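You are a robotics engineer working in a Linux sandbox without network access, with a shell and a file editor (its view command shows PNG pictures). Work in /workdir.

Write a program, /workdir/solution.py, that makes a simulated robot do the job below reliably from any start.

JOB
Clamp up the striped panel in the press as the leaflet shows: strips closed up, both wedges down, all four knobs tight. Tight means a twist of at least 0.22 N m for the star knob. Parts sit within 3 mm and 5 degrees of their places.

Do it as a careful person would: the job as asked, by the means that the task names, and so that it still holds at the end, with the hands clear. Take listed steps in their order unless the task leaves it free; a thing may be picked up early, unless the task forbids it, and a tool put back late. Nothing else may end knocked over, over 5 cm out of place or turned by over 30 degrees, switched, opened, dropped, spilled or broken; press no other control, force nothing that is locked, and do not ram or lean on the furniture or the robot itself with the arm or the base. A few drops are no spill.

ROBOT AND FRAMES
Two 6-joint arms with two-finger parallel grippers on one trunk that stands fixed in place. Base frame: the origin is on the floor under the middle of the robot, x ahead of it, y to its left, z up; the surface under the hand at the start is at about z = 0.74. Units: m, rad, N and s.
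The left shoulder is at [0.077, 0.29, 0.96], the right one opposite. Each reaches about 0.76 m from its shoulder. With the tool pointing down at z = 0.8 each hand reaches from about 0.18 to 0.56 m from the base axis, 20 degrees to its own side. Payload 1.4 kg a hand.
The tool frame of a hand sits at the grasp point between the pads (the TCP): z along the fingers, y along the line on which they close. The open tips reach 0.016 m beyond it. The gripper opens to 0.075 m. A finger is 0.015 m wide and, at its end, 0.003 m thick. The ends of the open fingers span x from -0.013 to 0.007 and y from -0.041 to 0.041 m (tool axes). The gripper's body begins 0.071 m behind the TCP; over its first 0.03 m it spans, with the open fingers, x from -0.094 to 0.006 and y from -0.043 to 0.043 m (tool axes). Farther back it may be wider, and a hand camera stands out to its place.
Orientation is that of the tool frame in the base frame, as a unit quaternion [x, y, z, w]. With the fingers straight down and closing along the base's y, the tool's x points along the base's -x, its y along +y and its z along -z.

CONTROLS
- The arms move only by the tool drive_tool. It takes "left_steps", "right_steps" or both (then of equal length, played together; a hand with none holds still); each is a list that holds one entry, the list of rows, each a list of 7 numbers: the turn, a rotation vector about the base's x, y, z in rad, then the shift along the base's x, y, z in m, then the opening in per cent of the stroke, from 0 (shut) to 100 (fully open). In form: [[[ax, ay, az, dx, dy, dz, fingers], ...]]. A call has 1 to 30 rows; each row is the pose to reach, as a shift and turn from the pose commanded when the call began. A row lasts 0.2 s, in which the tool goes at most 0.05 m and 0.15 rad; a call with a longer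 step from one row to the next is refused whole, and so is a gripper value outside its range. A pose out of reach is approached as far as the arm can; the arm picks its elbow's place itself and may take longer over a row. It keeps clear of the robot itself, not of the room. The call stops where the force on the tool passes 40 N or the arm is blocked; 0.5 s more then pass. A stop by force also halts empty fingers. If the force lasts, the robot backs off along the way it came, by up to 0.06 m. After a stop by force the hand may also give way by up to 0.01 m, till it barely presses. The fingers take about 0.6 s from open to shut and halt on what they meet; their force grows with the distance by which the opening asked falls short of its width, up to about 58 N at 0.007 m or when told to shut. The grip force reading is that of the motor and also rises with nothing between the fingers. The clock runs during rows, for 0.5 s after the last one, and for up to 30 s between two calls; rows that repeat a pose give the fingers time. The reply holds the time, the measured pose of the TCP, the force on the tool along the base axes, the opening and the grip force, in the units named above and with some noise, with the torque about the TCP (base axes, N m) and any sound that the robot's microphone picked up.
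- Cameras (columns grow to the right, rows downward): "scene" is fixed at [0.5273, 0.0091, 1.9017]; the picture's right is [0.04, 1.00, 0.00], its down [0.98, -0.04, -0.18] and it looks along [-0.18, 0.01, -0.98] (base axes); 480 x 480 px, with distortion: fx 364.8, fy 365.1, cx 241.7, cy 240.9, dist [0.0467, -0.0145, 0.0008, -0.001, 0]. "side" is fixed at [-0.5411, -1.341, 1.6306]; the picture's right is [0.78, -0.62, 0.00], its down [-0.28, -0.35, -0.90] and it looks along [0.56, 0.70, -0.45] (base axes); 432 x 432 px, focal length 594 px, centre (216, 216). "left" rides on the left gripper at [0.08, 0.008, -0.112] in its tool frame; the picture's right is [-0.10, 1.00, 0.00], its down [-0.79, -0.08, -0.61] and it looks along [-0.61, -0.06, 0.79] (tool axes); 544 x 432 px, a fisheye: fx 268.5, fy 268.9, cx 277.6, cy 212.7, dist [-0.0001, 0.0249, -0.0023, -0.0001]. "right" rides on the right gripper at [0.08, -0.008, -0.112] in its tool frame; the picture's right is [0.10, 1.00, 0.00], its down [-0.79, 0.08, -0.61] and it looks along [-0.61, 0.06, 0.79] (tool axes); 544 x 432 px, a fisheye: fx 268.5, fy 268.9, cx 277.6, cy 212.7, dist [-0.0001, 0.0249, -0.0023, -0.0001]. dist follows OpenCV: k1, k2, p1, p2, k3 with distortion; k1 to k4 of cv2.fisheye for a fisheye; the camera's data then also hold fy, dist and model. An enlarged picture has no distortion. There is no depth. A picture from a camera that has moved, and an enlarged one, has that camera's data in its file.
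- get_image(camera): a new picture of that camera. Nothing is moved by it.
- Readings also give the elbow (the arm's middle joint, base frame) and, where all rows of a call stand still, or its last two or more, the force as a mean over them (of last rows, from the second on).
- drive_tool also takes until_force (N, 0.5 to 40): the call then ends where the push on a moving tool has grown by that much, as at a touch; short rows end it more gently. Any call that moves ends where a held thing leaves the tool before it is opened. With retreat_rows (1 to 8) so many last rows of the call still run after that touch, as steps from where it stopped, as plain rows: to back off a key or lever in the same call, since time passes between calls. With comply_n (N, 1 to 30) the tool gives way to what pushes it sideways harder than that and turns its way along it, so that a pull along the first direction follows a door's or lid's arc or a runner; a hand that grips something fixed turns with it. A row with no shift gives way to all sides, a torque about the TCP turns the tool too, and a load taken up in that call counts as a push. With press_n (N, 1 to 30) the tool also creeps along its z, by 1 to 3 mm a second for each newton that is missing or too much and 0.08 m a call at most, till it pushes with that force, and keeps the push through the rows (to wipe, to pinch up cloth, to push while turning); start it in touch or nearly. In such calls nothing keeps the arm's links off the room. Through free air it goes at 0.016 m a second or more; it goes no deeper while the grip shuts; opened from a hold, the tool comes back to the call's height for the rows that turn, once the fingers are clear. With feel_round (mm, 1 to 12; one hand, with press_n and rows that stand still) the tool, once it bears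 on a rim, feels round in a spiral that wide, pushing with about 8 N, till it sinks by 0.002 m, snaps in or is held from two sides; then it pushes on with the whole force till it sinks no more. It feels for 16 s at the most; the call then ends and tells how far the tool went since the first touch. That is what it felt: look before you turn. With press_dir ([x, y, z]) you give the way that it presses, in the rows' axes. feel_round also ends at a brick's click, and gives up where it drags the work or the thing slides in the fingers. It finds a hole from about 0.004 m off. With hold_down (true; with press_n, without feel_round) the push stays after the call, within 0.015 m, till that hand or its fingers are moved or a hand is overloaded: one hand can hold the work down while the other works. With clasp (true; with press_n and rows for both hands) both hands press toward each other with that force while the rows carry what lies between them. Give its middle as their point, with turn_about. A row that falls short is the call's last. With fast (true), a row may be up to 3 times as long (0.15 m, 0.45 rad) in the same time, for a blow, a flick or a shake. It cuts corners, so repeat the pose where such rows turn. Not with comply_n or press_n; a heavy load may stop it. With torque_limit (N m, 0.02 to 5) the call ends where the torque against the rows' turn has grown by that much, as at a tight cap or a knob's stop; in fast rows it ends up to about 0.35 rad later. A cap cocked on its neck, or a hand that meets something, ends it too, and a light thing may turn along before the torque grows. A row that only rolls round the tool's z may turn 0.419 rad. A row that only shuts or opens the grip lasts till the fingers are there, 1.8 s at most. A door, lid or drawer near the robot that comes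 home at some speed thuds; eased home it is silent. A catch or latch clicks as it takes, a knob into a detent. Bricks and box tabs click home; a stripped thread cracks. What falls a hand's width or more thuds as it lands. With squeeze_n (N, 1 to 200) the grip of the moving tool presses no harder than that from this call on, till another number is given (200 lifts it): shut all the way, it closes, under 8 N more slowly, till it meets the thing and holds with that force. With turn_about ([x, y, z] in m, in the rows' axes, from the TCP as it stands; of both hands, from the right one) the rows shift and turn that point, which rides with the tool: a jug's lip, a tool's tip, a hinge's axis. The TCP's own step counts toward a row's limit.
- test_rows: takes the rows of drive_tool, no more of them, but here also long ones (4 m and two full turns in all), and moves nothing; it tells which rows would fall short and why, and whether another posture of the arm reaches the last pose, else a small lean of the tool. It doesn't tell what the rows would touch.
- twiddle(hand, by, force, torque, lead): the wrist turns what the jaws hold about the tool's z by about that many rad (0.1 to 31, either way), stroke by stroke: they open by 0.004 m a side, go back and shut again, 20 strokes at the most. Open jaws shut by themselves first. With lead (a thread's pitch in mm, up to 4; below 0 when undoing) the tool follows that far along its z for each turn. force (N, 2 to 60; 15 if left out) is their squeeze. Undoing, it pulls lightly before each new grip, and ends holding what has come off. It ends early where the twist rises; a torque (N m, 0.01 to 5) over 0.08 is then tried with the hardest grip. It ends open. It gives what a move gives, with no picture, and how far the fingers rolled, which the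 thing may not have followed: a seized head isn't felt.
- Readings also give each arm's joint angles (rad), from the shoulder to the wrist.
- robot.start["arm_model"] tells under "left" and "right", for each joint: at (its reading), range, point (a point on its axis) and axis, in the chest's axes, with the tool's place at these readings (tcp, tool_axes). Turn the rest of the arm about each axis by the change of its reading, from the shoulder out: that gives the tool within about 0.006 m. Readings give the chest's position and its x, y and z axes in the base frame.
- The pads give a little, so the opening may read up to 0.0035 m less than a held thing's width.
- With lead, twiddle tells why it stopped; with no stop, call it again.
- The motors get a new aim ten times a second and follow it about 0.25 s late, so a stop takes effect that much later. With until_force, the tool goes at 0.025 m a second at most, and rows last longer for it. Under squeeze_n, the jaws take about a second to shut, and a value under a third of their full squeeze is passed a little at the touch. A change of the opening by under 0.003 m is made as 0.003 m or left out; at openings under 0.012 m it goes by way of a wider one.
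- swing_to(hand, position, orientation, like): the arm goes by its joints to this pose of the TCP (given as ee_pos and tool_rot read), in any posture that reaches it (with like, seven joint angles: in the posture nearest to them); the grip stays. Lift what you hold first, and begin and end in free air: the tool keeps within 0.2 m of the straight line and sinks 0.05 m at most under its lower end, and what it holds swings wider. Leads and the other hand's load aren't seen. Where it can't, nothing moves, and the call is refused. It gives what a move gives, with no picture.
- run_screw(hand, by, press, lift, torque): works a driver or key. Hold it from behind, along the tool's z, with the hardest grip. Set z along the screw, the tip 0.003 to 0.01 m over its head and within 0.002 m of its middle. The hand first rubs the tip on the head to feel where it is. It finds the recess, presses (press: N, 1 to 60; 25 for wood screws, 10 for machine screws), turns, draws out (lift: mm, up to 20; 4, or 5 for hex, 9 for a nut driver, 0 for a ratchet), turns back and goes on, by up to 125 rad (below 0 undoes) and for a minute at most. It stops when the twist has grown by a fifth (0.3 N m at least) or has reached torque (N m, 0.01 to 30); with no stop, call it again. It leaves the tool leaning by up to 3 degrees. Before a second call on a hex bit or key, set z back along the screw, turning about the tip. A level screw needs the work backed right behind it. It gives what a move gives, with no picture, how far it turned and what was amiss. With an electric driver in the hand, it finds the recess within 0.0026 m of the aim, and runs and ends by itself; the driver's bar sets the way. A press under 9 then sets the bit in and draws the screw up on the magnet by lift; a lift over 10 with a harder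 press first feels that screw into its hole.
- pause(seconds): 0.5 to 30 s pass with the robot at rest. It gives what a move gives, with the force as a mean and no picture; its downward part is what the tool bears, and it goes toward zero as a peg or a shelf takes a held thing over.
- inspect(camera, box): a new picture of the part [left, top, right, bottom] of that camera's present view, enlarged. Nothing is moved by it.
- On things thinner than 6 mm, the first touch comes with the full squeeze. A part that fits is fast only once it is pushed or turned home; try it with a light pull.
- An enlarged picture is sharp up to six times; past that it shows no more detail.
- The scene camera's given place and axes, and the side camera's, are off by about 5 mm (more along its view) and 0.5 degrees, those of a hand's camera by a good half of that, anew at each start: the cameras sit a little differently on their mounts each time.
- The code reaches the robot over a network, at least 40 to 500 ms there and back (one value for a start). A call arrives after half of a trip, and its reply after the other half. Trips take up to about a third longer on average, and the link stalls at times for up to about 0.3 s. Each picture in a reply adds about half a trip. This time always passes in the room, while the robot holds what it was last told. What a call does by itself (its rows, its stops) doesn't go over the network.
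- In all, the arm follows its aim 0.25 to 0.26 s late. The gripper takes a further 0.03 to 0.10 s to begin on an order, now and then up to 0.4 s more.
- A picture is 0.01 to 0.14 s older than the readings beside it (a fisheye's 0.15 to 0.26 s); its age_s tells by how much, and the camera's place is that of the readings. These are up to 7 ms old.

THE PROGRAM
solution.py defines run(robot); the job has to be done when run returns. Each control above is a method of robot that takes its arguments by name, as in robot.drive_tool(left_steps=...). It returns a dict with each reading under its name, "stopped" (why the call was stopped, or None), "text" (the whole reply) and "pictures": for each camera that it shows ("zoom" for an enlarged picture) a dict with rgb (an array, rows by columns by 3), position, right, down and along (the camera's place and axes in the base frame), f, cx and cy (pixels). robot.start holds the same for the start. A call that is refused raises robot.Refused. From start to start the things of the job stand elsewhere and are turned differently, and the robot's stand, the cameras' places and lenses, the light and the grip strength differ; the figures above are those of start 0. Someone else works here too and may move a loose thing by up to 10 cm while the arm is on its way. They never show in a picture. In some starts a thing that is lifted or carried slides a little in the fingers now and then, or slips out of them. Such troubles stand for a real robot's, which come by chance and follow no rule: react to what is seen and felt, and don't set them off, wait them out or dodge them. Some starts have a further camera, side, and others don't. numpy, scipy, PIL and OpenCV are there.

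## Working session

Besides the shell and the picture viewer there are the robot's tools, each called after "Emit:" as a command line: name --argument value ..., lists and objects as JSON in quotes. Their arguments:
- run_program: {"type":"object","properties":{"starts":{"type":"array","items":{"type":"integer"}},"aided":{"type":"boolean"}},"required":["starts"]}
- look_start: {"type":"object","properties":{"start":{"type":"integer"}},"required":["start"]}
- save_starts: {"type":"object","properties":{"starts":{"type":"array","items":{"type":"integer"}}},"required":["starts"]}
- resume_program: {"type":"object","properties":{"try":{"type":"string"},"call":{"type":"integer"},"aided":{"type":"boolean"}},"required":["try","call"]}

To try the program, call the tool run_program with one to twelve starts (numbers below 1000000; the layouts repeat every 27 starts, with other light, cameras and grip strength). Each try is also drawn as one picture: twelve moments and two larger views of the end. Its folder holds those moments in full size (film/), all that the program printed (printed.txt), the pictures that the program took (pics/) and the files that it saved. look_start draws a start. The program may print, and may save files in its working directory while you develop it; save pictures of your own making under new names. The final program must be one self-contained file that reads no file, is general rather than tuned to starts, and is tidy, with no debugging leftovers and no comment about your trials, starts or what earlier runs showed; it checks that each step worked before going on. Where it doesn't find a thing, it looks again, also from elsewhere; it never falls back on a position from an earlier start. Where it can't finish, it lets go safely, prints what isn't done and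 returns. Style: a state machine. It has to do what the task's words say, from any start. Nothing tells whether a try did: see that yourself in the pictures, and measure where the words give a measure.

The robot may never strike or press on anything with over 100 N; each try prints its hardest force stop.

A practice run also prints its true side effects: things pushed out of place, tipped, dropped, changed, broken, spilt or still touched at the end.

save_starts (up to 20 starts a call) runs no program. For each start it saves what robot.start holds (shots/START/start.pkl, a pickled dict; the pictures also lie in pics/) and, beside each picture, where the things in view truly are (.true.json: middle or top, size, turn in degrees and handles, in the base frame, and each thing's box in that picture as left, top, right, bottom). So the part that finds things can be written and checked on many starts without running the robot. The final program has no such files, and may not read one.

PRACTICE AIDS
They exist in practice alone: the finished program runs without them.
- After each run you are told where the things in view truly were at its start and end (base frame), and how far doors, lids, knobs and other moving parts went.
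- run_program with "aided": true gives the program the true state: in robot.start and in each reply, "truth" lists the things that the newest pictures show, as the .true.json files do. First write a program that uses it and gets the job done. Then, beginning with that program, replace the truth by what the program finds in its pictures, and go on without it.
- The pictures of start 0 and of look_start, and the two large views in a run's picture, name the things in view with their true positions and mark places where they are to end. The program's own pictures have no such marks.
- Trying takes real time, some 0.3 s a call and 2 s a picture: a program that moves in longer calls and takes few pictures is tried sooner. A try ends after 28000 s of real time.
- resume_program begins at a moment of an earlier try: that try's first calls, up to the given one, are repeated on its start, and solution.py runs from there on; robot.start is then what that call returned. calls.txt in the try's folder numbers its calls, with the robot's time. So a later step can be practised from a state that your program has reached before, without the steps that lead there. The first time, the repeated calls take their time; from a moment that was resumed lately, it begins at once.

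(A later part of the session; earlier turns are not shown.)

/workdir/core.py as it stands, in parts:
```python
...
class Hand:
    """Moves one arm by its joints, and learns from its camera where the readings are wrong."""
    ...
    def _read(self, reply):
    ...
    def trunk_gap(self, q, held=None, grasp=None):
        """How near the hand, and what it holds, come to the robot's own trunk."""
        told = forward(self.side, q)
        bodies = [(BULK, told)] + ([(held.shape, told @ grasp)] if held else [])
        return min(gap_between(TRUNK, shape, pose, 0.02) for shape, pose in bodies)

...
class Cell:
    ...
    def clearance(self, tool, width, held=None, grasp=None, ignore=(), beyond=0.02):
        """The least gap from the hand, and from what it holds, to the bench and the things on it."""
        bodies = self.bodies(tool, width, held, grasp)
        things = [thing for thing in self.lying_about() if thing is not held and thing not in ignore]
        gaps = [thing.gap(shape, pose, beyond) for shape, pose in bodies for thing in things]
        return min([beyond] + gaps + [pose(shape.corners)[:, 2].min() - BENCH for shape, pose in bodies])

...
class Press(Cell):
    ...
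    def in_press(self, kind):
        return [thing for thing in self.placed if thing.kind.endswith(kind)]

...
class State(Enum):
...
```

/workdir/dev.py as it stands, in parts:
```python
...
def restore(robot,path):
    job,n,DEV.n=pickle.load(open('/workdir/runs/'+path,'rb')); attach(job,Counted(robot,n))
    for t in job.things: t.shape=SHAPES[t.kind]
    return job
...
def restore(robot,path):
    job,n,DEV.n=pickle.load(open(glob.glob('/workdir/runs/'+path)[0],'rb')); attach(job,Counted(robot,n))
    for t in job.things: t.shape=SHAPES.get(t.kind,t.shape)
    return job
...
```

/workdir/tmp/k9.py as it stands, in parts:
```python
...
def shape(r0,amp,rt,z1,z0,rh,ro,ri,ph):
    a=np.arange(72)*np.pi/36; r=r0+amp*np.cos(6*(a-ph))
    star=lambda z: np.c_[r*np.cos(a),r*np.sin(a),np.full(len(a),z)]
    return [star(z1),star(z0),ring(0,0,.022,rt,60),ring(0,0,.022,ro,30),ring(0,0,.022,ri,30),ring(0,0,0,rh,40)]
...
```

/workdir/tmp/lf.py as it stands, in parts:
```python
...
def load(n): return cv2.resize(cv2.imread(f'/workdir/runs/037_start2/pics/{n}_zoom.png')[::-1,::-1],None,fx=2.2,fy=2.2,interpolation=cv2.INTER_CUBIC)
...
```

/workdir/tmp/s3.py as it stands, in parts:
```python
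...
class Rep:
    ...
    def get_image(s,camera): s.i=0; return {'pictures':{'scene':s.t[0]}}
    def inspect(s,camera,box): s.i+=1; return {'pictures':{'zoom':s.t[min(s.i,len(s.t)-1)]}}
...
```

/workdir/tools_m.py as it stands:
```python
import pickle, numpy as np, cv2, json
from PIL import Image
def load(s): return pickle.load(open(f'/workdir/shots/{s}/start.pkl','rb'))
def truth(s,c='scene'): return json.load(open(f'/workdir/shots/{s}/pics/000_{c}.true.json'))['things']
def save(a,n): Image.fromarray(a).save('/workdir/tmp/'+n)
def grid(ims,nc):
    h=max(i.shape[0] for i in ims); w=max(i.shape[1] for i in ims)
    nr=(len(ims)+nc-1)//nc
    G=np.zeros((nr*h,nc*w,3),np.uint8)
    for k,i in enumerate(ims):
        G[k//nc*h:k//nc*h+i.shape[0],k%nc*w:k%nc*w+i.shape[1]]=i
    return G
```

```bash
cd /workdir; sed -n '3553,3575p;3612,3632p' runs/050_start225/notes.txt | cut -c1-220; grep -n "^look right" runs/050_start225/notes.txt | awk -F: '$1>3380' | cut -c1-200 | head -20
```

```text
STROKES [(14.4, 'right', 0.6, 20), (14.2, 'right', 0.72, 21)]
move right 11 dq [ -0.69  32.61 -15.93  12.04  -0.48  -6.36] dp [ -0.94  -0.91 -12.36] F [-0.9 -1.4  2.1] [-0.01  0.06 -0.03] w 0.0521
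look right agree 0.9014 cam [ 0.04 -0.17  1.27  0.36 -0.3  -0.85] [('press', 83, 1.0, 0.0), ('wide ash', 85, 1.0, 1.0), ('narrow walnut', 66, 1.0, 1.0), ('narrow ash', 52, 1.0, 1.0), ('wide walnut', 34, 1.0, 1.0), ('bar'
  pic 164
knob turned 0.0 seen higher by 0.64 0.02
move right 1 dq [ -0.56  10.06 -12.61   8.19  -0.03   0.35] dp [ 1.01  0.07 -1.7 ] F [ 8.3  3.4 -0.5] [-0.05  0.09 -0.05] w 0.0521
move right 2 dq [ 0.21  0.92 -0.09 -4.76  0.19  2.51] dp [0.86 0.5  0.03] F [-2.3 -1.  -0.9] [ 0.03 -0.04  0.  ] w 0.0521
move right 11 dq [ -7.29 -12.1    5.57 -28.18  22.13   5.96] dp [ 8.32 -5.73  4.22] F [-8.6 -2.6  1.8] [-0.01  0.04 -0.11] w 0.0521
move right 22 dq [ 15.29  17.39  14.81   7.79 -36.23  -8.9 ] dp [-12.3    9.23 -14.88] F [-5.6 -3.   1.7] [0.04 0.02 0.15] w 0.0307
  twist 2.33 0.27 0.12 [-5.6 -3.   1.7]
move right 20 dq [ -9.41 -12.46   8.77 -27.67  11.82   7.07] dp [ 7.34 -5.37  4.01] F [-3.7 -2.7  1.5] [ 0.1   0.07 -0.1 ] w 0.0521
move right 22 dq [  9.3   23.55   3.17  11.34 -35.54 -21.09] dp [-10.22   6.47 -14.81] F [-7.  -4.9  0.8] [-0.11  0.12  0.17] w 0.033
  twist 4.67 0.3 0.15 [-7.  -4.9  0.8]
move right 20 dq [ -9.07   1.81 -27.35 -13.74  13.07   2.05] dp [11.33 -4.6   6.41] F [-7.9 -2.4  4.2] [-0.01  0.1  -0.17] w 0.0505
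move right 5 dq [ -6.74  19.11 -10.44  20.72  41.47  -0.07] dp [ -0.97 -10.71  -9.39] F [11.7 -0.8  3.1] [0.   0.5  0.06] w 0.033
  twist 4.93 0.24 0.09 [11.7 -0.8  3.1]
move right 20 dq [  5.31   8.12  22.79  -4.38 -43.49   7.4 ] dp [ -8.73   6.81 -12.49] F [-6.2 -3.5  1.8] [ 0.34 -0.26  0.06] w 0.033
  twist 7.03 0.16 0.01 [-6.2 -3.5  1.8]
move right 20 dq [ -5.98  -9.14  -5.82 -22.9   16.64   7.43] dp [ 8.99 -3.96  6.04] F [-7.1 -2.9  4.1] [ 0.02  0.18 -0.21] w 0.0525
move right 22 dq [  8.72  24.71  -3.35  16.31 -35.56   8.19] dp [ -8.86   7.29 -13.78] F [-5.5 -2.4  2.9] [ 0.29 -0.18  0.11] w 0.033
  twist 9.38 0.2 0.05 [-5.5 -2.4  2.9]
move right 20 dq [ -6.27 -13.88   6.83 -33.19   8.18  13.41] dp [ 8.27 -2.81  5.65] F [-8.  -3.4  3.1] [ 0.07  0.2  -0.23] w 0.0512
move right 22 dq [  6.73  18.68   1.23  14.17 -36.59  17.07] dp [ -8.23   6.78 -12.01] F [-7.9 -4.1  1.7] [ 0.19 -0.15  0.06] w 0.0333
  pic 165
move right 6 dq [ 6.77 45.07  1.81 -6.04  0.65 -4.38] dp [ -4.52   1.87 -22.83] F [-3.8 -1.2  0.7] [ 0.02  0.01 -0.03] w 0.0521
  retry knob 0.2385 0.2147
look right agree 0.7653 cam [-0.24  0.59  0.71  0.3   0.01  1.37] [('press', 76, 0.62, 0.0), ('wide ash', 87, 0.95, 0.81), ('narrow walnut', 68, 0.94, 0.15), ('narrow ash', 53, 1.0, 1.0), ('wide walnut', 38, 1.0, 1.0), (
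  pic 166
knob turned 34.0352 seen higher by 0.0 0.035
STATE TIGHTEN 1202 2196.6
STROKES [(15.2, 'right', 0.6, 21), (14.8, 'right', 0.45, 19)]
move right 5 dq [ 8.16 34.26  8.59  0.11  0.44  5.65] dp [ -7.64   2.05 -20.1 ] F [-3.6 -2.   1.4] [-0.03  0.07  0.02] w 0.0521
  still moving [ 0.22 -0.87  0.46] 1.4484
look right agree 0.9109 cam [ 0.19  0.53 -0.01  0.42 -0.35 -0.07] [('press', 74, 1.0, 0.0), ('wide ash', 79, 1.0, 1.0), ('narrow walnut', 72, 1.0, 1.0), ('narrow ash', 54, 1.0, 1.0), ('wide walnut', 35, 1.0, 1.0), ('narr
  pic 167
knob turned 34.0352 seen higher by 1.6732 0.02
move right 3 dq [ 8.63  4.6  -1.26  8.51  0.57 -3.42] dp [-3.32  3.36 -2.73] F [ 1.8  1.6 -1.4] [ 0.01  0.   -0.04] w 0.0521
move right 3 dq [ 4.34 22.04  8.28 -8.14  0.59 -6.65] dp [ -4.07   0.63 -13.11] F [-3.1 -2.4  1.2] [-0.01  0.1  -0.02] w 0.0521
move right 6 dq [ 0.34  3.61  8.5  76.25  6.31  2.18] dp [-18.95  -7.23 -11.22] F [-2.4 -0.5 -1.8] [ 0.04 -0.05  0.03] w 0.0521
move right 11 dq [-14.25  -9.89 -20.15   1.29  -4.09   7.66] dp [ 7.47 -5.37 10.81] F [-4.8 -2.3  5. ] [ 0.04  0.12 -0.19] w 0.0528
move right 6 dq [ -8.64  13.91 -23.62  65.83  46.08  -8.11] dp [ -5.72 -13.86  -5.31] F [10.7 -0.1  2.6] [-0.1   0.36  0.05] w 0.0304
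  twist 34.42 0.24 0.09 [10.7 -0.1  2.6]
move right 6 dq [ -8.58  -0.37   0.52  68.07  13.91 -14.23] dp [-12.4  -10.87  -5.58] F [ 2.4 -1.6  2.5] [-0.08 -0.18  0.11] w 0.03
  twist 34.78 0.17 0.02 [ 2.4 -1.6  2.5]
3381:look right agree 0.5925 cam [ 0.12 -0.15 -0.11 -0.31  0.21 -0.65] [('press', 174, 0.49, 0.0), ('knob', 98, 0.78, 0.42)]
3385:look right agree 0.895 cam [-0.4   0.21  0.5  -0.27 -1.11  2.77] [('press', 417, 0.81, 0.0), ('wide ash', 76, 1.0, 1.0), ('narrow walnut', 72, 0.95, 0.42), ('narrow ash', 71, 1.0, 1.0), ('wide wa
3390:look right agree 0.8822 cam [ 0.71 -0.84 -0.29 -1.61  0.12 -1.09] [('press', 364, 0.78, 0.0), ('wide ash', 74, 1.0, 1.0), ('narrow walnut', 70, 0.99, 0.86), ('narrow ash', 72, 1.0, 1.0), ('wide w
3397:look right agree 0.9157 cam [-0.18 -0.23 -0.62  0.17  1.96  0.42] [('press', 405, 0.8, 0.0), ('wide ash', 72, 1.0, 1.0), ('narrow walnut', 71, 0.97, 0.7), ('narrow ash', 72, 1.0, 1.0), ('wide wal
3403:look right agree 0.8981 cam [-0.16 -0.57  0.31 -0.59 -0.16  1.92] [('press', 400, 0.79, 0.0), ('wide ash', 72, 1.0, 1.0), ('narrow walnut', 71, 0.96, 0.55), ('narrow ash', 71, 1.0, 1.0), ('wide w
3440:look right agree 0.8679 cam [ 0.39  0.13  0.6   0.07 -2.06 -0.69] [('press', 394, 0.77, 0.0), ('wide ash', 73, 1.0, 1.0), ('narrow walnut', 69, 0.96, 0.54), ('narrow ash', 70, 1.0, 1.0), ('wide w
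3446:look right agree 0.8915 cam [ 0.21 -0.58  0.16 -0.3  -2.07  0.09] [('press', 500, 0.86, 0.0), ('wide ash', 21, 1.0, 1.0), ('narrow walnut', 24, 1.0, 1.0), ('narrow ash', 41, 1.0, 1.0), ('wide wal
3483:look right agree 0.8903 cam [-0.49 -0.22 -0.03  0.39  0.52 -0.21] [('press', 497, 0.87, 0.0), ('wide ash', 19, 1.0, 1.0), ('narrow walnut', 20, 1.0, 1.0), ('narrow ash', 35, 1.0, 1.0), ('wide wal
3489:look right agree 0.8675 cam [ 1.21 -0.49  0.44 -0.45 -0.58 -0.61] [('press', 46, 0.93, 0.0), ('wide ash', 45, 1.0, 1.0), ('narrow walnut', 20, 0.95, 0.84), ('narrow ash', 17, 1.0, 1.0), ('bar', 4
3549:look right agree 0.8639 cam [ 0.06  0.45  1.1   1.06  1.03 -0.43] [('press', 34, 0.65, 0.0), ('wide ash', 41, 1.0, 1.0), ('narrow walnut', 36, 1.0, 1.0), ('narrow ash', 21, 1.0, 1.0), ('bar', 76,
3555:look right agree 0.9014 cam [ 0.04 -0.17  1.27  0.36 -0.3  -0.85] [('press', 83, 1.0, 0.0), ('wide ash', 85, 1.0, 1.0), ('narrow walnut', 66, 1.0, 1.0), ('narrow ash', 52, 1.0, 1.0), ('wide walnu
3611:look right agree 0.801 cam [-0.48  0.32  0.08 -0.46  0.93  1.09] [('press', 73, 0.74, 0.0), ('wide ash', 80, 0.97, 0.81), ('narrow walnut', 71, 0.92, 0.05), ('narrow ash', 55, 0.98, 0.24), ('wide
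3615:look right agree 0.7653 cam [-0.24  0.59  0.71  0.3   0.01  1.37] [('press', 76, 0.62, 0.0), ('wide ash', 87, 0.95, 0.81), ('narrow walnut', 68, 0.94, 0.15), ('narrow ash', 53, 1.0, 1.0), ('wide 
3622:look right agree 0.9109 cam [ 0.19  0.53 -0.01  0.42 -0.35 -0.07] [('press', 74, 1.0, 0.0), ('wide ash', 79, 1.0, 1.0), ('narrow walnut', 72, 1.0, 1.0), ('narrow ash', 54, 1.0, 1.0), ('wide walnu
3766:look right agree 0.5365 cam [ 0.15 -0.41 -0.05 -0.72 -0.66 -0.13] [('press', 115, 0.3, 0.0), ('wide ash', 89, 0.66, 0.02), ('narrow walnut', 85, 0.77, 0.15), ('narrow ash', 68, 0.75, 0.49), ('wid
3769:look right agree 0.9199 cam [ 0.17 -0.38  0.17 -0.52 -0.47 -0.62] [('press', 82, 1.0, 0.0), ('wide ash', 85, 1.0, 1.0), ('narrow walnut', 69, 0.99, 0.98), ('narrow ash', 53, 1.0, 1.0), ('wide wal
3837:look right agree 0.6326 cam [ 0.23 -0.86 -0.09 -0.99  0.2  -0.87] [('press', 139, 0.12, 0.0), ('wide ash', 91, 0.71, 0.45), ('narrow walnut', 90, 0.83, 0.39), ('narrow ash', 67, 0.82, 0.55), ('wi
3841:look right agree 0.9105 cam [ 0.01  0.29  0.52 -0.47 -0.63 -0.13] [('press', 82, 1.0, 0.0), ('wide ash', 85, 0.99, 0.9), ('narrow walnut', 69, 0.99, 0.83), ('narrow ash', 54, 1.0, 1.0), ('wide wa
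3911:look right agree 0.6816 cam [ 0.25 -0.6   0.27 -0.63  0.28 -1.16] [('press', 117, 0.2, 0.0), ('wide ash', 90, 0.7, 0.41), ('narrow walnut', 88, 0.85, 0.42), ('narrow ash', 71, 0.8, 0.55), ('wide 
3914:look right agree 0.9205 cam [-0.11  0.55  0.3  -0.71 -0.75  0.46] [('press', 72, 1.0, 0.0), ('wide ash', 85, 1.0, 1.0), ('narrow walnut', 65, 1.0, 1.0), ('narrow ash', 51, 1.0, 1.0), ('wide walnu
```

```bash
cd /workdir; cat > tmp/lead.py <<'E'
import sys,pickle; sys.path.insert(0,'/workdir')
from dev import *
for a in sys.argv[1:]:
  run,*c=a.split(':'); fs=sorted(glob.glob(f'runs/{run}/ck_*.pkl'),key=lambda f:int(f.split('_')[-1][:-4]))
  for f in ([f'runs/{run}/ck_{k}.pkl' for k in c] or fs[-1:]):
    job,n,_=pickle.load(open(f,'rb'))
    for h in job.hands[1:] if c else job.hands: print(run,n,h.name[0],(h.lead[0]*1e3).round().astype(int),(h.lead[1]*1e3).round().astype(int))
E
python tmp/lead.py 050_start225:402:600:907:976:1045:1125:1202:1279 050_start230 050_start232 050_start236 050_start222 050_start231; grep "^CALL 1[01]" runs/050_start225/notes.txt | cut -c1-330 | head -4; sed -n '3487,3500p' runs/050_start225/notes.txt | cut -c1-150
```

```text
050_start225 402 r [ -2 -17 -12  -8  -6  -1] [ 3 12  7 10  5  6]
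050_start225 600 r [ -3 -21  -8  -8  -7  -4] [ 4 13  7  9  6  4]
050_start225 907 r [ -1 -18  -8  -8  -6  -2] [ 2 16  4  9  8  2]
050_start225 976 r [ -4 -18  -6 -10  -4  -7] [ 3 11 10  6  7  3]
050_start225 1045 r [ -4 -18  -8  -7  -5  -8] [ 3 10  7  8  5  5]
050_start225 1125 r [ -1 -18  -6  -5   2  -5] [ 5 43  3 48  5  7]
050_start225 1202 r [ 11 -21   3  -6  -5 -12] [ 5 57  5 82  5  6]
050_start225 1279 r [ 11 -20   3  -7   2 -21] [ 7 69  4 91  6  4]
050_start230 1754 l [ -4 -22 -13  -5  -7  -5] [ 4 16  6 11  7  9]
050_start230 1754 r [ -4 -17  -8 -10  -8  -6] [ 3 21  7  9  7  5]
050_start232 1926 l [ -2 -17  -8 -11  -6   0] [ 3 14  9  6  8  4]
050_start232 1926 r [ -6 -19 -15  -4  -6  -9] [ 3 14  4 12  5  4]
050_start236 1242 l [ -3 -18  -5  -6  -4  -8] [ 4 15  4 11  6  8]
050_start236 1242 r [ -6 -14 -19  -7 -11  -5] [ 5 16  8 17  8  4]
050_start222 1319 l [ -4 -20  -5  -7  -5  -7] [ 3 13  5  9  5  5]
050_start222 1319 r [ -5 -16 -21  -8  -7  -5] [ 5 19  7 22  6  6]
050_start231 1127 l [ -1 -19  -8  -8  -8  -3] [ 6 12 10  6  8  7]
050_start231 1127 r [ -3 -17  -8 -11  -4  -4] [ 2 12  9 11  6  4]
CALL 1095 drive_tool ["right hand out of reach, approached as far as the arm can: row 1 (row 1: the arm can't take that pose from this posture; short by 0.0 m and 0.087 rad)"]
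CALL 1104 drive_tool ["right hand out of reach, approached as far as the arm can: row 1 (row 1: the arm can't take that pose from this posture; short by 0.0 m and 0.105 rad)"]
CALL 1109 drive_tool ["right hand out of reach, approached as far as the arm can: row 1 (row 1: the arm can't take that pose from this posture; short by 0.0 m and 0.105 rad)"]
CALL 1114 drive_tool ["right hand out of reach, approached as far as the arm can: row 1 (row 1: the arm can't take that pose from this posture; short by 0.0 m and 0.105 rad)"]
STROKES [(10.7, 'right', 0.93, 18), (10.6, 'right', 0.84, 17)]
move right 15 dq [ -3.69  -1.08   1.06  -7.17   4.97 -15.14] dp [ 2.68 -2.63  1.4 ] F [-0.1  0.1  1.2] [-0.07  0.03  0.01] w 0.0518
look right agree 0.8675 cam [ 1.21 -0.49  0.44 -0.45 -0.58 -0.61] [('press', 46, 0.93, 0.0), ('wide ash', 45, 1.0, 1.0), ('narrow walnut', 20, 0.95, 0
  pic 162
knob turned 0.0 seen higher by 0.5327 0.02
move right 4 dq [-3.08 -1.11  0.37 -3.13 -0.26 -5.57] dp [ 1.45 -1.42  1.  ] F [ 0.9 -0.6  1.9] [-0.08  0.03 -0.02] w 0.0518
move right 3 dq [-5.37 -2.24  0.58 -0.39 -2.07 -3.78] dp [ 1.54 -2.43  1.09] F [0.7 0.4 1.9] [-0.07  0.07  0.05] w 0.0518
move right 10 dq [ -2.88 -18.2  -10.25 -38.29   3.65 -10.99] dp [12.97  1.92 15.29] F [-10.3  -1.6  -0.1] [ 0.03 -0.01 -0.02] w 0.0521
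move right 20 dq [  2.24   1.47  14.16  15.59 -30.14  28.23] dp [-7.13  1.72 -8.99] F [-7.4 -6.1  0.7] [ 0.52 -0.36  0.08] w 0.0333
  twist 2.13 0.19 0.04 [-7.4 -6.1  0.7]
move right 18 dq [ -2.83 -13.86  -6.67 -42.2    1.84  -5.27] dp [12.14  2.   12.14] F [-10.6  -2.6   1.5] [-0.01 -0.06 -0.08] w 0.0525
move right 20 dq [  1.72   3.86  22.57   1.11 -32.    23.05] dp [ -6.82   1.8  -12.11] F [-4.8 -4.9  1.4] [ 0.38 -0.17  0.04] w 0.033
  twist 4.26 0.12 -0.03 [-4.8 -4.9  1.4]
move right 18 dq [ -0.6  -13.96  -7.5  -40.46   5.5   -4.09] dp [11.63  2.67 11.99] F [-9.9 -2.1  1.6] [ 0.06  0.   -0.09] w 0.0521
```

```bash
cd /workdir; ls runs/050_start225 | grep -v "^ck_\|^m[0-9]"; sed -n '1048,1056p' runs/050_start225/calls.txt | cut -c1-250; grep -A3 "^STROKES.*right', 0.[6-9]" runs/050_start236/notes.txt | grep STROKES | head -3;  grep "^move right 1[5-9] .*w 0.05\|^move right 2[0-9] .*w 0.05" runs/050_start236/notes.txt | tail -32 | head -4 | cut -c1-150
```

```text
calls.txt
film
film.png
notes.txt
pics
printed.txt
solution.py
1048 1778.8 s get_image
1049 1778.9 s inspect
1050 1780.7 s drive_tool
1051 1781.9 s drive_tool
1052 1784.5 s drive_tool
1053 1786.0 s drive_tool
1054 1791.0 s drive_tool
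1055 1791.9 s drive_tool
1056 1796.1 s drive_tool
STROKES [(6.8, 'left', 0.93, 13), (6.3, 'right', 0.93, 11)]
STROKES [(8.4, 'right', 0.84, 15), (7.9, 'right', 0.93, 15)]
STROKES [(9.3, 'right', 0.84, 15), (8.8, 'right', 0.93, 15)]
move right 27 dq [ 0.04  4.63  5.38 -5.98  1.71 -2.47] dp [-1.61 -0.09 -1.94] F [ 0.8 -0.1  1.7] [0.04 0.04 0.01] w 0.0514
move right 25 dq [-3.55 -6.57 10.25 -5.02  1.63 -8.97] dp [-1.55 -2.14  0.68] F [3.2 0.  1.6] [0.01 0.07 0.04] w 0.0511
move right 16 dq [-5.1   2.47 -9.34  7.89  2.75  4.6 ] dp [ 2.32 -1.68  1.3 ] F [ 0.2  1.5 -0.2] [0.05 0.04 0.01] w 0.0522
move right 16 dq [ -9.15  -4.08   1.83  -2.9  -10.58  -0.97] dp [ 1.31 -1.18  0.69] F [ 3.2  4.4 -0.5] [-0.06  0.05 -0.05] w 0.0518
```

```bash
cd /workdir; cat > solution.py <<'E'
import sys; sys.path.insert(0,'/workdir/frozen'); import core; sys.path.insert(0,'/workdir')
from dev import *
def run(robot):
    job=restore(robot,'050_start225/ck_1045.pkl'); old=Hand.set_opening; n=[0]
    def so(self,w):
        if w==0:
            n[0]+=1; print('q',self.motors,'motors-aim',(self.motors-self.aim)*1e3,self.force,self.moment)
            self._read(self.robot.pause(seconds=1)); print(' after pause',(self.motors-self.aim)*1e3,self.force,self.moment)
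            print(job.clearance(self.tool,self.width,ignore=job.in_press('knob')[1:2]), self.trunk_gap(self.q))
            self.robot.get_image(camera='right'); self.robot.inspect(camera='scene',box=[150,170,290,310])
        old(self,w)
        if w==0: print(' after shut',(self.motors-self.aim)*1e3,self.force,self.moment)
        if n[0]==2: raise Halt
    Hand.set_opening=so
    with suppress(Halt): job.run(State.RUN_DOWN)
E
```

```text
(no output)
```

Emit:
resume_program --try "050_start225" --call 1045 --aided true

```text
start 225: the program ran to its end; ended at 1800 s after 18 calls; force stops 1, the hardest at 40 N; side effects: press knob is still touched; picture: runs/051_start225/film.png
truly, at the start (base frame, m): wide ash strip middle [0.389, 0.245, 0.749], turned -3.0 degrees; narrow walnut strip middle [0.373, 0.333, 0.749], turned 9.0 degrees; narrow ash strip middle [0.514, -0.281, 0.749], turned 3.0 degrees; wide walnut strip middle [0.44, -0.335, 0.749], turned 0.0 degrees; narrow ash strip middle [0.432, 0.185, 0.749], turned 0.0 degrees; narrow walnut strip middle [0.47, 0.13, 0.749], turned -5.0 degrees; wide ash strip middle [0.454, 0.383, 0.749], turned -179.0 degrees; press wedge middle [0.662, -0.169, 0.763], turned -6.0 degrees; oak clamping bar middle [0.433, -0.391, 0.75], turned -87.0 degrees; press wedge middle [0.723, -0.435, 0.763], turned -92.0 degrees; oak clamping bar middle [0.461, -0.474, 0.75], turned -83.0 degrees; star knob middle [0.266, -0.331, 0.751], turned 111.0 degrees; star knob middle [0.684, -0.494, 0.751], turned 162.0 degrees; star knob middle [0.408, -0.584, 0.751], turned 140.0 degrees; star knob middle [0.273, -0.472, 0.751], turned 24.0 degrees; model divider middle [0.345, -0.673, 0.8], turned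 -90.0 degrees
truly, at the end (base frame, m): wide ash strip middle [0.555, -0.069, 0.781], turned -90.0 degrees; narrow walnut strip middle [0.427, -0.07, 0.781], turned -90.0 degrees; narrow ash strip middle [0.504, -0.069, 0.781], turned 90.0 degrees; wide walnut strip middle [0.477, -0.07, 0.781], turned 90.0 degrees; narrow ash strip middle [0.45, -0.07, 0.781], turned -90.0 degrees; narrow walnut strip middle [0.527, -0.07, 0.781], turned -90.0 degrees; wide ash strip middle [0.399, -0.071, 0.781], turned 90.0 degrees; press wedge middle [0.367, -0.17, 0.784], turned -90.0 degrees; oak clamping bar middle [0.465, -0.125, 0.8], turned -90.0 degrees; press wedge middle [0.367, 0.03, 0.785], turned -90.0 degrees; oak clamping bar middle [0.466, -0.014, 0.8], turned -90.0 degrees; star knob middle [0.344, -0.125, 0.822], turned 115.0 degrees; star knob middle [0.586, -0.015, 0.828], turned 83.0 degrees; star knob middle [0.586, -0.125, 0.828], turned 153.0 degrees; star knob middle [0.344, -0.015, 0.822], turned -33.0 degrees; leaflet middle [0.805, -0.015, 0.873], turned -87.0 degrees
q [ 0.34  1.11  0.77  0.73  0.72 -1.16] motors-aim [ -0.97 -35.64  13.52 -52.89   9.67  -5.64] [-8.7 -2.2 -0.2] [-0.02  0.02  0.04]
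 after pause [ -0.9  -28.54  26.05 -18.26   9.85  -5.44] [-11.5  -3.1  -0.3] [ 0.   -0.07 -0.05]
0.014851567353306842 0.02
 after shut [ -2.53 -11.21  -9.23 -21.81   7.62  -6.7 ] [6.5 2.  2.4] [-0.08 -0.06 -0.03]
q [ 0.34  1.12  0.76  0.72  0.71 -1.15] motors-aim [  0.97 -31.6    8.91 -60.81   7.53   0.95] [-9.3 -2.7  1.5] [ 0.   -0.07 -0.12]
 after pause [  0.57 -24.89  23.49 -24.5    9.05   1.04] [-11.   -3.2   0.5] [-0.01 -0.07  0.  ]
0.013778939807729314 0.02
 after shut [  0.06  -7.02  -8.67 -29.69   9.02  -8.25] [4.2 1.2 1.6] [-0.03  0.01  0.02]
```

```bash
cd /workdir; for s in 232 230; do grep "^STATE\|^STROKES" runs/050_start$s/notes.txt | tail -26 | cut -c1-100 | tr '\n' ' ' | sed 's/STATE /\n/g; s/STROKES//g' ; done; echo; grep "^SITS wedge\|^STATE SET_W\|TROUBLE\|wedge in\|^strip 6" runs/050_start232/notes.txt runs/050_start236/notes.txt runs/050_start224/notes.txt -h | cut -c1-120
```

```text
START_KNOB 686 1005.5 
RUN_DOWN 742 1080.9  [(28.2, 'right', 0.15, 31), (26.4, 'right', 0.3, 31)] 
RUN_DOWN 812 1269.2  [(30.0, 'right', 0.0, 31), (28.2, 'right', 0.15, 31)] 
RUN_DOWN 887 1467.4  [(1.6, 'right', 0.93, 5), (1.6, 'left', 1.05, 4)] 
RUN_DOWN 1485 2304.0  [(6.3, 'right', 0.93, 11), (4.6, 'right', 0.84, 8)] 
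TIGHTEN 1609 2564.2  [(6.3, 'right', 0.93, 11), (4.6, 'right', 0.84, 8)] 
TIGHTEN 1657 2638.0  [(1.6, 'right', 0.93, 5), (1.6, 'left', 1.05, 4)] 
TIGHTEN 1778 2799.4  [(30.0, 'right', 0.0, 31), (28.2, 'right', 0.15, 31)] 
TIGHTEN 1808 2854.8  [(28.2, 'right', 0.15, 31), (26.4, 'right', 0.3, 31)] 
TIGHTEN 1841 2912.2  [(6.3, 'right', 0.93, 11), (4.6, 'right', 0.84, 8)] 
TIGHTEN 1862 2941.7  [(1.6, 'right', 0.93, 5), (1.6, 'left', 1.05, 4)] 
TIGHTEN 1894 2981.7  [(30.0, 'right', 0.0, 31), (28.2, 'right', 0.15, 31)] 
TIGHTEN 1909 3006.2  [(28.2, 'right', 0.15, 31), (26.4, 'right', 0.3, 31)] 
CHECK 1926 3031.8 
START_KNOB 897 1624.6 
RUN_DOWN 952 1710.6  [(27.0, 'left', 0.0, 31), (25.4, 'left', 0.15, 31)] 
RUN_DOWN 1024 1937.6  [(28.2, 'left', 0.15, 31), (26.4, 'left', 0.3, 31)] 
RUN_DOWN 1094 2148.5  [(6.3, 'left', 0.93, 11), (5.3, 'left', 0.84, 9)] 
RUN_DOWN 1228 2478.5  [(2.5, 'left', 0.93, 5), (2.4, 'left', 0.93, 7)] 
TIGHTEN 1514 3060.5  [(2.5, 'left', 0.93, 5), (2.4, 'left', 0.93, 7)] 
TIGHTEN 1576 3172.2  [(6.3, 'left', 0.93, 11), (5.3, 'left', 0.84, 9)] 
TIGHTEN 1616 3248.9  [(28.2, 'left', 0.15, 31), (26.4, 'left', 0.3, 31)] 
TIGHTEN 1649 3317.1  [(30.0, 'left', 0.0, 31), (28.2, 'left', 0.15, 31)] 
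TIGHTEN 1684 3389.0  [(2.5, 'left', 0.93, 5), (2.4, 'left', 0.93, 7)] 
TIGHTEN 1701 3417.8  [(6.3, 'left', 0.93, 11), (5.3, 'left', 0.84, 9)] 
TIGHTEN 1718 3444.1  [(28.2, 'left', 0.15, 31), (26.4, 'left', 0.3, 31)] 
TIGHTEN 1737 3480.2  [(30.0, 'left', 0.0, 31), (28.2, 'left', 0.15, 31)] 
CHECK 1754 3512.1 
TROUBLE the narrow walnut is not seen in the fingers
TROUBLE the right arm stopped: stopped in row 1 (left hand): the held thing left the tool; the commanded pose is now the
strip 6 short 0.6284 slack [2.35 1.1 ] [0.63 0.49 0.91 1.1  1.27 1.54]
strip 6 short 1.724 slack [2.48 1.21] [1.01 0.98 1.28 1.5  1.72 1.72]
STATE SET_WEDGE 325 559.7
  wedge in [-100.35 -100.05   39.31]
SITS wedge [0.3, 4.2, 0.0, -45.6, 0.8, -2.5]
SITS wedge [0.1, 4.2, 0.0, 30.0, -1.5, 0.2]
SITS wedge [0.2, 4.1, 0.0, 32.4, -1.9, 1.4]
SITS wedge [0.2, 4.2, 0.0, 27.7, -1.4, 1.4]
SITS wedge [0.2, 4.2, 0.0, 27.7, -1.4, 1.4]
TROUBLE the wedge does not sit right
STATE SET_WEDGE 407 641.2
  wedge in [-101.4  -100.52   39.99]
SITS wedge [-0.0, -1.4, 0.0, 15.8, -0.3, -1.0]
SITS wedge [-0.0, -1.4, 0.0, 15.8, -0.3, -1.0]
STATE SET_WEDGE 434 682.9
  wedge in [-101.19   99.94   39.32]
SITS wedge [-0.2, -0.2, 0.0, 0.6, -1.7, 0.5]
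SITS wedge [-0.2, -0.2, 0.0, 0.6, -1.7, 0.5]
SITS wedge [0.1, -0.7, -1.9, 3.5, -0.6, 4.2]
SITS wedge [-0.1, 0.4, -1.9, -7.3, -7.0, 3.6]
TROUBLE a strip does not close up
strip 6 short 1.0558 slack [2.61 2.01] [1.06 1.06 1.67 1.02 1.14 1.33]
strip 6 short 2.3084 slack [2.68 2.01] [1.47 1.31 1.82 1.39 1.9  1.72]
STATE SET_WEDGE 327 627.2
TROUBLE the wedge is not where it was expected
STATE SET_WEDGE 347 655.6
  wedge in [-100.62 -101.27   40.04]
TROUBLE the wedge is not where it was expected
STATE SET_WEDGE 392 736.6
  wedge in [-101.4   -99.93   40.89]
SITS wedge [0.1, -1.0, 0.0, 12.4, 0.5, -0.2]
SITS wedge [0.1, -1.0, 0.0, 12.4, 0.5, -0.2]
STATE SET_WEDGE 419 794.5
  wedge in [-100.46   99.61   40.43]
SITS wedge [0.1, -2.1, 0.0, 41.4, -0.8, 2.7]
SITS wedge [0.0, -0.5, 0.0, 15.5, -0.1, -0.5]
SITS wedge [0.0, -0.5, 0.0, 15.5, -0.1, -0.5]
SITS wedge [-0.4, 0.6, -0.5, -4.4, -6.1, 4.3]
SITS wedge [0.0, -0.4, -1.4, 6.0, 0.1, 14.8]
TROUBLE injected
TROUBLE the narrow walnut is not seen in the fingers
TROUBLE the right arm stopped: stopped in row 1 (left hand): the held thing left the tool; the commanded pose is now the
strip 6 short 3.8592 slack [4.19 3.51] [3.96 3.76 3.78 3.82 3.88 3.88]
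strip 6 short 2.5457 slack [3.64 2.87] [2.62 2.48 2.56 2.71 2.84 3.04]
strip 6 short 2.1543 slack [2.84 2.7 ] [2.54 2.29 2.35 2.48 2.63 2.68]
strip 6 short 2.7678 slack [2.86 2.63] [2.79 2.49 2.61 2.63 2.75 2.74]
STATE SET_WEDGE 341 565.9
TROUBLE injected
STATE SET_WEDGE 372 605.6
TROUBLE injected
STATE SET_WEDGE 399 643.0
  wedge in [-100.56 -100.78   38.81]
SITS wedge [0.2, -1.1, 0.0, 15.2, 1.0, -0.5]
SITS wedge [0.2, -1.1, 0.0, 15.2, 1.0, -0.5]
STATE SET_WEDGE 434 707.9
  wedge in [-100.98  101.47   40.77]
SITS wedge [0.2, -0.1, 0.0, 14.2, 1.0, -0.5]
SITS wedge [0.2, -0.1, 0.0, 14.2, 1.0, -0.5]
TROUBLE injected
SITS wedge [3.9, -4.8, -5.6, 39.9, 28.2, 9.5]
SITS wedge [-3.3, -3.5, 5.8, 24.1, -6.6, 6.8]
```

```bash
cd /workdir; f=runs/050_start224/notes.txt; grep "  tap" $f | cut -c1-80 | sed -n '1p;5p;9p;13p;17p;21p;25p;29p;$p'; n=$(grep -n "^STATE CHECK" $f | cut -d: -f1); sed -n "$n,\$p" $f | grep -v "^move" | cut -c1-420; cat ov.py
```

```text
  tap -1.0 -> 7.9253 [ -99.65 -101.56]
  tap 0.8967 -> 5.9219 [-96.53  98.22]
  tap 1.5563 -> 2.4173 [ -98.78 -101.57]
  tap 0.0287 -> 3.3183 [-97.6   99.28]
  tap 2.6946 -> -0.6103 [-96.7   98.29]
STATE CHECK 1346 2573.2
TRUTH  ba[1,56,60] ba[1,-55,60] kn[121,55,81] kn[121,-55,81] kn[-121,-55,81] kn[-121,55,81] st[90,1,41] st[62,0,41] st[39,0,41] st[12,0,41] st[-15,-1,41] st[-38,0,41] st[-66,-1,41] we[-98,98,46] we[-98,-102,43]
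  retry wedge 0.3431 0.0471
look left agree 0.8828 cam [-0.27  0.16 -0.3  -2.24 -2.58  0.66] [('press', 624, 0.87, 0.0), ('wide ash', 88, 0.81, 0.32), ('narrow walnut', 87, 0.97, 0.94), ('narrow ash', 93, 0.97, 0.83), ('wide walnut', 92, 0.99, 0.94), ('narrow ash', 96, 0.93, 0.65), ('narrow walnut', 97, 0.98, 0.95), ('wide ash', 101, 0.89, 0.55), ('wedge', 26, 0.93, 0.93), ('wedge', 98, 0.68, 0.52), ('bar', 194, 0.88, 0.81), ('bar', 191, 0.87, 
  pic 178
SITS wedge [3.9, -4.8, -5.6, 39.9, 28.2, 9.5]
look left agree 0.9106 cam [ 0.05  0.07  0.    0.43 -0.49  0.08] [('press', 596, 0.92, 0.0), ('wide ash', 84, 0.97, 0.88), ('narrow walnut', 88, 0.94, 0.82), ('narrow ash', 94, 0.99, 0.96), ('wide walnut', 102, 0.95, 0.83), ('narrow ash', 96, 0.97, 0.85), ('narrow walnut', 97, 0.93, 0.69), ('wide ash', 103, 0.96, 0.86), ('wedge', 25, 0.97, 0.95), ('wedge', 96, 0.77, 0.59), ('bar', 195, 0.87, 0.81), ('bar', 189, 0.89,
  pic 179
  retry wedge 0.1238 0.0296
look right agree 0.866 cam [-0.35 -0.26 -0.25  1.21 -0.5   0.53] [('press', 613, 0.89, 0.0), ('wide ash', 90, 0.92, 0.7), ('narrow walnut', 84, 0.96, 0.85), ('narrow ash', 90, 0.96, 0.79), ('wide walnut', 92, 0.99, 1.0), ('narrow ash', 88, 0.99, 0.93), ('narrow walnut', 86, 0.97, 0.84), ('wide ash', 92, 0.93, 0.88), ('wedge', 112, 0.54, 0.06), ('wedge', 16, 0.55, 0.5), ('bar', 183, 0.84, 0.46), ('bar', 195, 0.82, 0.6
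  pic 180
SITS wedge [-3.3, -3.5, 5.8, 24.1, -6.6, 6.8]
look right agree 0.898 cam [-0.15  0.21 -0.08  0.09 -0.02  0.3 ] [('press', 584, 0.9, 0.0), ('wide ash', 86, 0.96, 0.86), ('narrow walnut', 82, 0.96, 0.84), ('narrow ash', 90, 0.98, 0.9), ('wide walnut', 103, 0.97, 0.92), ('narrow ash', 96, 0.98, 0.91), ('narrow walnut', 97, 0.96, 0.91), ('wide ash', 102, 0.95, 0.88), ('wedge', 107, 0.68, 0.57), ('wedge', 17, 0.67, 0.74), ('bar', 183, 0.89, 0.69), ('bar', 194, 0.87, 
  pic 181
import sys,cv2,glob,numpy as np
d=glob.glob('/workdir/runs/'+sys.argv[1]+'*')[0]; H=int(sys.argv[2]); ims=[]
for a in sys.argv[3:]:
    im=cv2.imread(f'{d}/m{int(a.rstrip("zw")):03d}.jpg')
    if a[-1]=='z' and im.shape[1]>820: im=im[:,816:]
    if a[-1]=='w': im=im[:648,:816]
    ims.append(cv2.resize(im,None,fx=H/im.shape[0],fy=H/im.shape[0],interpolation=cv2.INTER_AREA))
rows=[[]]
for im in ims:
    if sum(x.shape[1] for x in rows[-1])+im.shape[1]>1640 and rows[-1]: rows.append([])
    rows[-1].append(im)
rows=[np.hstack(r) for r in rows]; W=max(r.shape[1] for r in rows)
cv2.imwrite('/workdir/tmp/a.jpg',np.vstack([np.pad(r,((0,0),(0,W-r.shape[1]),(0,0))) for r in rows]))
```

```bash
cd /workdir; python ov.py 050_start224 540 178z 180z; f=runs/050_start224/notes.txt; grep -n "^STATE DRIVE" $f; grep -A400 "^STATE DRIVE" $f | grep "  tap\|retry wedge\|  pic" | tr '\n' ' ' | sed 's/  tap/\ntap/g' | head -32 | cut -c1-110
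```

```text
1131:STATE DRIVE_WEDGES 540 922.9
  retry wedge 0.3294 0.0976   pic 99   pic 100 
tap -1.0 -> 7.9253 [ -99.65 -101.56]   pic 101 
tap 1.0 -> 7.9151 [ -99.64 -101.84]   retry wedge 0.3647 0.2164   pic 102 
tap 3.0 -> 4.43 [ -99.06 -101.5 ]   retry wedge 0.2584 0.0511   pic 103   retry wedge 0.5366 0.2075   pic 104 
tap -1.0 -> 6.3224 [-96.62  98.28]   pic 105 
tap 0.8967 -> 5.9219 [-96.53  98.22]   pic 106 
tap 2.6733 -> 4.2073 [-96.3   98.21]   retry wedge 0.5375 0.2082   pic 107   pic 108 
tap -1.0 -> 4.7601 [ -99.12 -101.44]   pic 109 
tap 0.428 -> 3.7609 [ -98.97 -101.53]   pic 110 
tap 1.5563 -> 2.4173 [ -98.78 -101.57]   pic 111 
tap 2.2815 -> 1.4678 [ -98.63 -101.66]   pic 112 
tap 2.9815 -> 0.8549 [ -98.54 -101.79]   retry wedge 0.4756 0.2053   pic 113   pic 114 
tap -1.0 -> 3.4289 [-97.65  98.62]   pic 115 
tap 0.0287 -> 3.3183 [-97.6   99.28]   pic 116 
tap 1.0242 -> 3.2348 [-97.57  99.32]   retry wedge 0.3415 0.1228   pic 117 
tap 1.9946 -> 1.751 [-97.06  98.42]   pic 118 
tap 2.6946 -> -0.6103 [-96.7   98.29]   pic 119   pic 120   pic 121   pic 122   pic 123   pic 124   pic 125   
```

View /workdir/tmp/a.jpg

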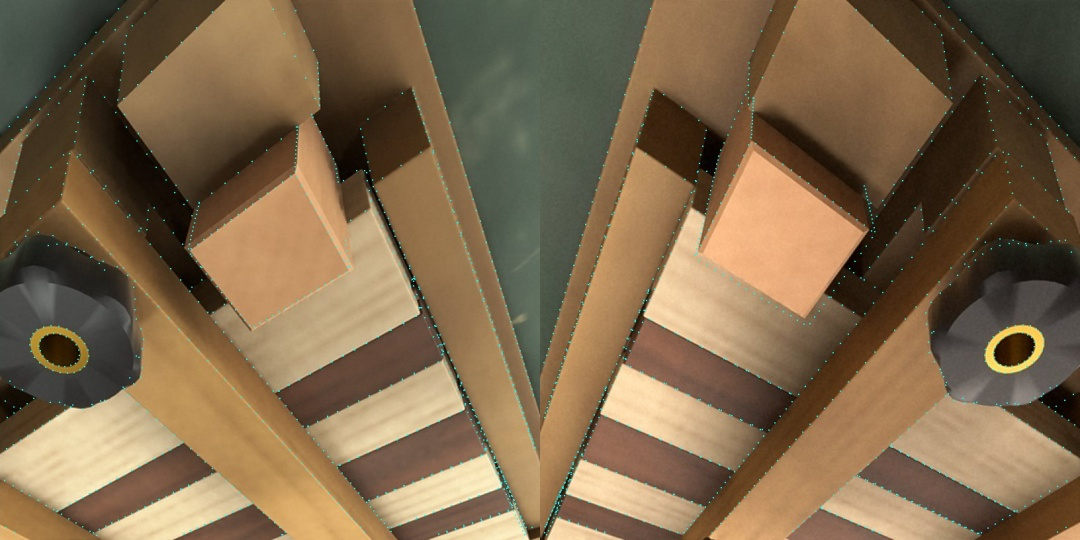

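```bash
cd /workdir; f=runs/050_start236/notes.txt; grep -B9 "^TROUBLE the wedge is not" $f | grep -v "^move" | cut -c1-330; echo; grep -B14 "^TROUBLE a strip does not" $f runs/050_start230/notes.txt -h | grep -v "^move\|still mov" | cut -c1-200
```

```text
strip 6 short 2.3084 slack [2.68 2.01] [1.47 1.31 1.82 1.39 1.9  1.72]
STATE SET_WEDGE 327 627.2
FETCH wedge right lean 0.0  cost 0 0 [ 0.33 -0.14  0.74] 0.0 direct
  any rest wedge 0.0 0.0009
  retry wedge 0.2052 0.1138
look right agree 0.8204 cam [-1.32  0.57 -1.19 -0.91  2.67  1.34] [('press', 323, 0.87, 0.0), ('wide ash', 20, 1.0, 1.0), ('narrow walnut', 26, 1.0, 1.0), ('narrow ash', 35, 1.0, 1.0), ('wide walnut', 46, 0.96, 0.76), ('narrow ash', 58, 1.0, 1.0), ('narrow walnut', 65, 0.95, 0.48), ('bar', 67, 0.96, 0.95), ('wide ash', 110, 0.98
  pic 67
TROUBLE the wedge is not where it was expected
--
  still moving [-1.01 -0.21  0.06] 1.2026
look left agree 0.8819 cam [-0.09 -0.35  0.5  -0.75 -0.68 -0.63] [('press', 587, 0.76, 0.0), ('wide ash', 115, 0.88, 0.92), ('narrow walnut', 117, 0.96, 0.64), ('narrow ash', 108, 0.99, 0.98), ('wide walnut', 101, 0.99, 0.99), ('narrow ash', 100, 0.99, 0.96), ('narrow walnut', 98, 0.97, 0.78), ('wide ash', 138, 0.96, 0.81), ('ba
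  pic 72
  grasp change [-0.25 -0.04  0.09  0.64 -5.12  0.15]
  wedge in [-100.62 -101.27   40.04]
  retry wedge 0.4 0.1662
look left agree 0.8724 cam [ 0.28 -0.   -0.62  1.3   1.42  1.34] [('press', 628, 0.77, 0.0), ('wide ash', 123, 0.9, 0.91), ('narrow walnut', 120, 0.96, 0.64), ('narrow ash', 126, 1.0, 1.0), ('wide walnut', 123, 0.96, 0.98), ('narrow ash', 108, 1.0, 1.0), ('narrow walnut', 107, 0.99, 0.91), ('wide ash', 151, 0.93, 0.84), ('bar', 
  pic 73
TROUBLE the wedge is not where it was expected

  pic 47
  grasp change [ 0.15  0.08 -0.13 -0.07  2.33 -0.99]
CALL 229 drive_tool ["left hand out of reach, approached as far as the arm can: row 1 (row 1: the arm can't take that pose from this posture; short by 0.0 m and 0.052 rad)"]
look left agree 0.815 cam [ 0.67  0.31 -0.13  0.51 -0.37  0.92] [('press', 457, 0.8, 0.0), ('wide ash', 117, 1.0, 1.0), ('narrow ash', 121, 0.93, 0.12), ('narrow walnut', 133, 0.96, 0.63), ('wide waln
  pic 48
SITS narrow walnut [2.6, 1.7, -0.0, 0.0, -0.0, 1.6]
STATE CLOSE_STRIP 233 459.9
  retry narrow walnut 0.2652 0.0569
look left agree 0.8468 cam [ 0.42 -0.17  0.76 -0.04 -0.67  0.19] [('press', 727, 0.85, 0.0), ('wide ash', 52, 1.0, 1.0), ('narrow ash', 64, 0.96, 0.8), ('narrow walnut', 56, 0.98, 0.78), ('wide walnut
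  pic 49
SITS narrow walnut [-3.0, 0.7, 2.3, -37.2, 52.7, -5.4]
TROUBLE a strip does not close up
--
  pic 27
  grasp change [ 0.73  0.24  0.78  0.35 11.9  -2.82]
look left agree 0.799 cam [ 0.26 -0.15  0.05 -0.35  0.16 -0.84] [('press', 694, 0.86, 0.0), ('narrow ash', 137, 0.61, 0.44), ('narrow walnut', 250, 0.74, 0.67), ('narrow ash', 39, 0.79, 0.8), ('wide a
  pic 28
SITS narrow ash [0.0, -2.7, -0.0, 0.0, -0.0, -2.8]
STATE CLOSE_STRIP 154 296.3
  retry narrow ash 0.3436 0.1625
look left agree 0.8307 cam [ 0.21 -0.07  0.19  0.16 -1.1  -0.49] [('press', 826, 0.86, 0.0), ('narrow ash', 187, 0.93, 0.31), ('narrow walnut', 235, 0.7, 0.55), ('bar', 108, 0.99, 0.91), ('wide walnut
  pic 29
SITS narrow ash [-1.8, 0.7, 2.4, -40.3, 44.3, 1.4]
TROUBLE a strip does not close up
```

```bash
cd /workdir; f=runs/050_start223/notes.txt; n=$(grep -n "^STATE START_KNOB 602" $f | cut -d: -f1); sed -n "$n,\$p" $f | grep -v "^  guess" | head -32 | cut -c1-190
```

```text
STATE START_KNOB 602 820.1
FETCH knob right lean 0.45  cost 0 0.9983 [ 0.33 -0.35  0.74] 0.0 direct
move right 25 dq [ 0.91  3.66  5.85 -6.38 -1.27  0.92] dp [-1.34  0.94 -2.05] F [ 0.5 -0.1  1. ] [-0.06  0.09 -0.03] w 0.0505
  any rest knob 0.7054 0.4812
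look right agree 0.6835 cam [ 0.03 -0.28 -0.13  0.25 -0.16 -0.01] [('press', 295, 0.69, 0.0), ('knob', 112, 0.71, 0.48), ('knob', 91, 0.62, 0.62)]
  pic 115
pick knob seen off [ 0.35  0.39  0.    0.    0.   -0.  ] 0.59
move right 4 dq [ 0.79  3.1  -1.26  1.61  3.32  0.3 ] dp [-0.55 -0.17 -0.77] F [-0.3  0.5  2.7] [0.01 0.09 0.02] w 0.0505
move right 2 dq [-1.3   7.47 -3.76  2.98 -2.68  2.34] dp [-0.59  0.27 -1.42] F [-0.1  0.5  2. ] [-0.02  0.09 -0.02] w 0.0505
gripped knob 0.0339 0.035 off [0.89 1.16 1.8 ]
move right 3 dq [-3.36  1.12 -3.92  6.13 -1.92 -1.36] dp [-0.07 -0.7   0.41] F [-0.2  0.6 -1.8] [-0.07 -0.04  0.02] w 0.0339
look right agree 0.788 cam [-0.01  0.02  0.15 -1.62 -0.5   0.5 ] [('press', 199, 0.75, 0.0), ('knob', 107, 0.79, 0.68), ('knob', 103, 0.85, 0.42)]
  pic 116
  grasp change [  0.16   0.12  -0.18 -33.81   0.13 -83.96]
TRUTH dropped knob 0.0706
TROUBLE injected
STATE RECOVER 615 840.4
STATE SURVEY 617 840.4
move right 20 dq [-1.31 -6.77 -0.29 -3.38 -1.34 -7.75] dp [-0.32 -0.68  1.11] F [ 1.1 -0.6  0.1] [ 0.08 -0.05 -0.04] w 0.0
SURVEY [('press', 0), ('leaflet', 0), ('knob', 1.7), ('knob', 1.7), ('knob', 1.5), ('stranger', 0), ('stranger', 0)]
MISSING ['knob'] 
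STATE START_KNOB 628 846.3
FETCH knob right lean 0.6  cost 0 0 [ 0.4  -0.31  0.74] 0.0 direct
move right 18 dq [ 0.   -4.12  1.92  1.44  5.21  1.22] dp [-0.56 -0.73  0.68] F [ 0.9 -0.9  2.2] [-0.05  0.09  0.  ] w 0.051
  any rest knob 0.5315 0.5101
  retry knob 0.5315 0.5101
look right agree 0.6673 cam [-0.28  0.25 -0.08 -0.91 -0.    0.52] [('press', 512, 0.64, 0.0), ('bar', 143, 0.85, 0.9), ('knob', 111, 0.53, 0.51)]
  pic 117
pick knob seen off [8.39 0.06 0.   0.   0.   0.  ] 0.52
move right 5 dq [-0.35  0.75  0.7   2.62 -3.1   1.33] dp [-1.02  0.61 -0.38] F [-1.3 -0.3  1.9] [0.   0.01 0.04] w 0.051
move right 2 dq [-0.32 -1.35 -0.61  0.22 -0.87 -1.85] dp [ 0.54 -0.12  0.64] F [-0.1 -0.4  2.2] [0.07 0.04 0.03] w 0.051
gripped knob 0.0336 0.035 off [-0.29  0.06 -0.03]
```

```bash
cd /workdir; python - <<'E'
import cv2,numpy as np,glob
def m(run,k,part=None,H=430):
    im=cv2.imread(f'runs/{run}/m{k:03d}.jpg')
    if part=='z': im=im[:,816:]
    if part=='w': im=im[:648,:816]
    return cv2.resize(im,None,fx=H/im.shape[0],fy=H/im.shape[0],interpolation=cv2.INTER_AREA)
a=np.hstack([m('050_start236',49,'w'),m('050_start230',29,'w'),m('050_start236',73,'z')])
b=np.hstack([m('050_start223',117,'w'),m('050_start223',119,'w'),m('050_start223',119,'z')])
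W=max(a.shape[1],b.shape[1]); cv2.imwrite('tmp/a.jpg',np.vstack([np.pad(r,((0,0),(0,W-r.shape[1]),(0,0))) for r in (a,b)]))
E
```

```text
(no output)
```

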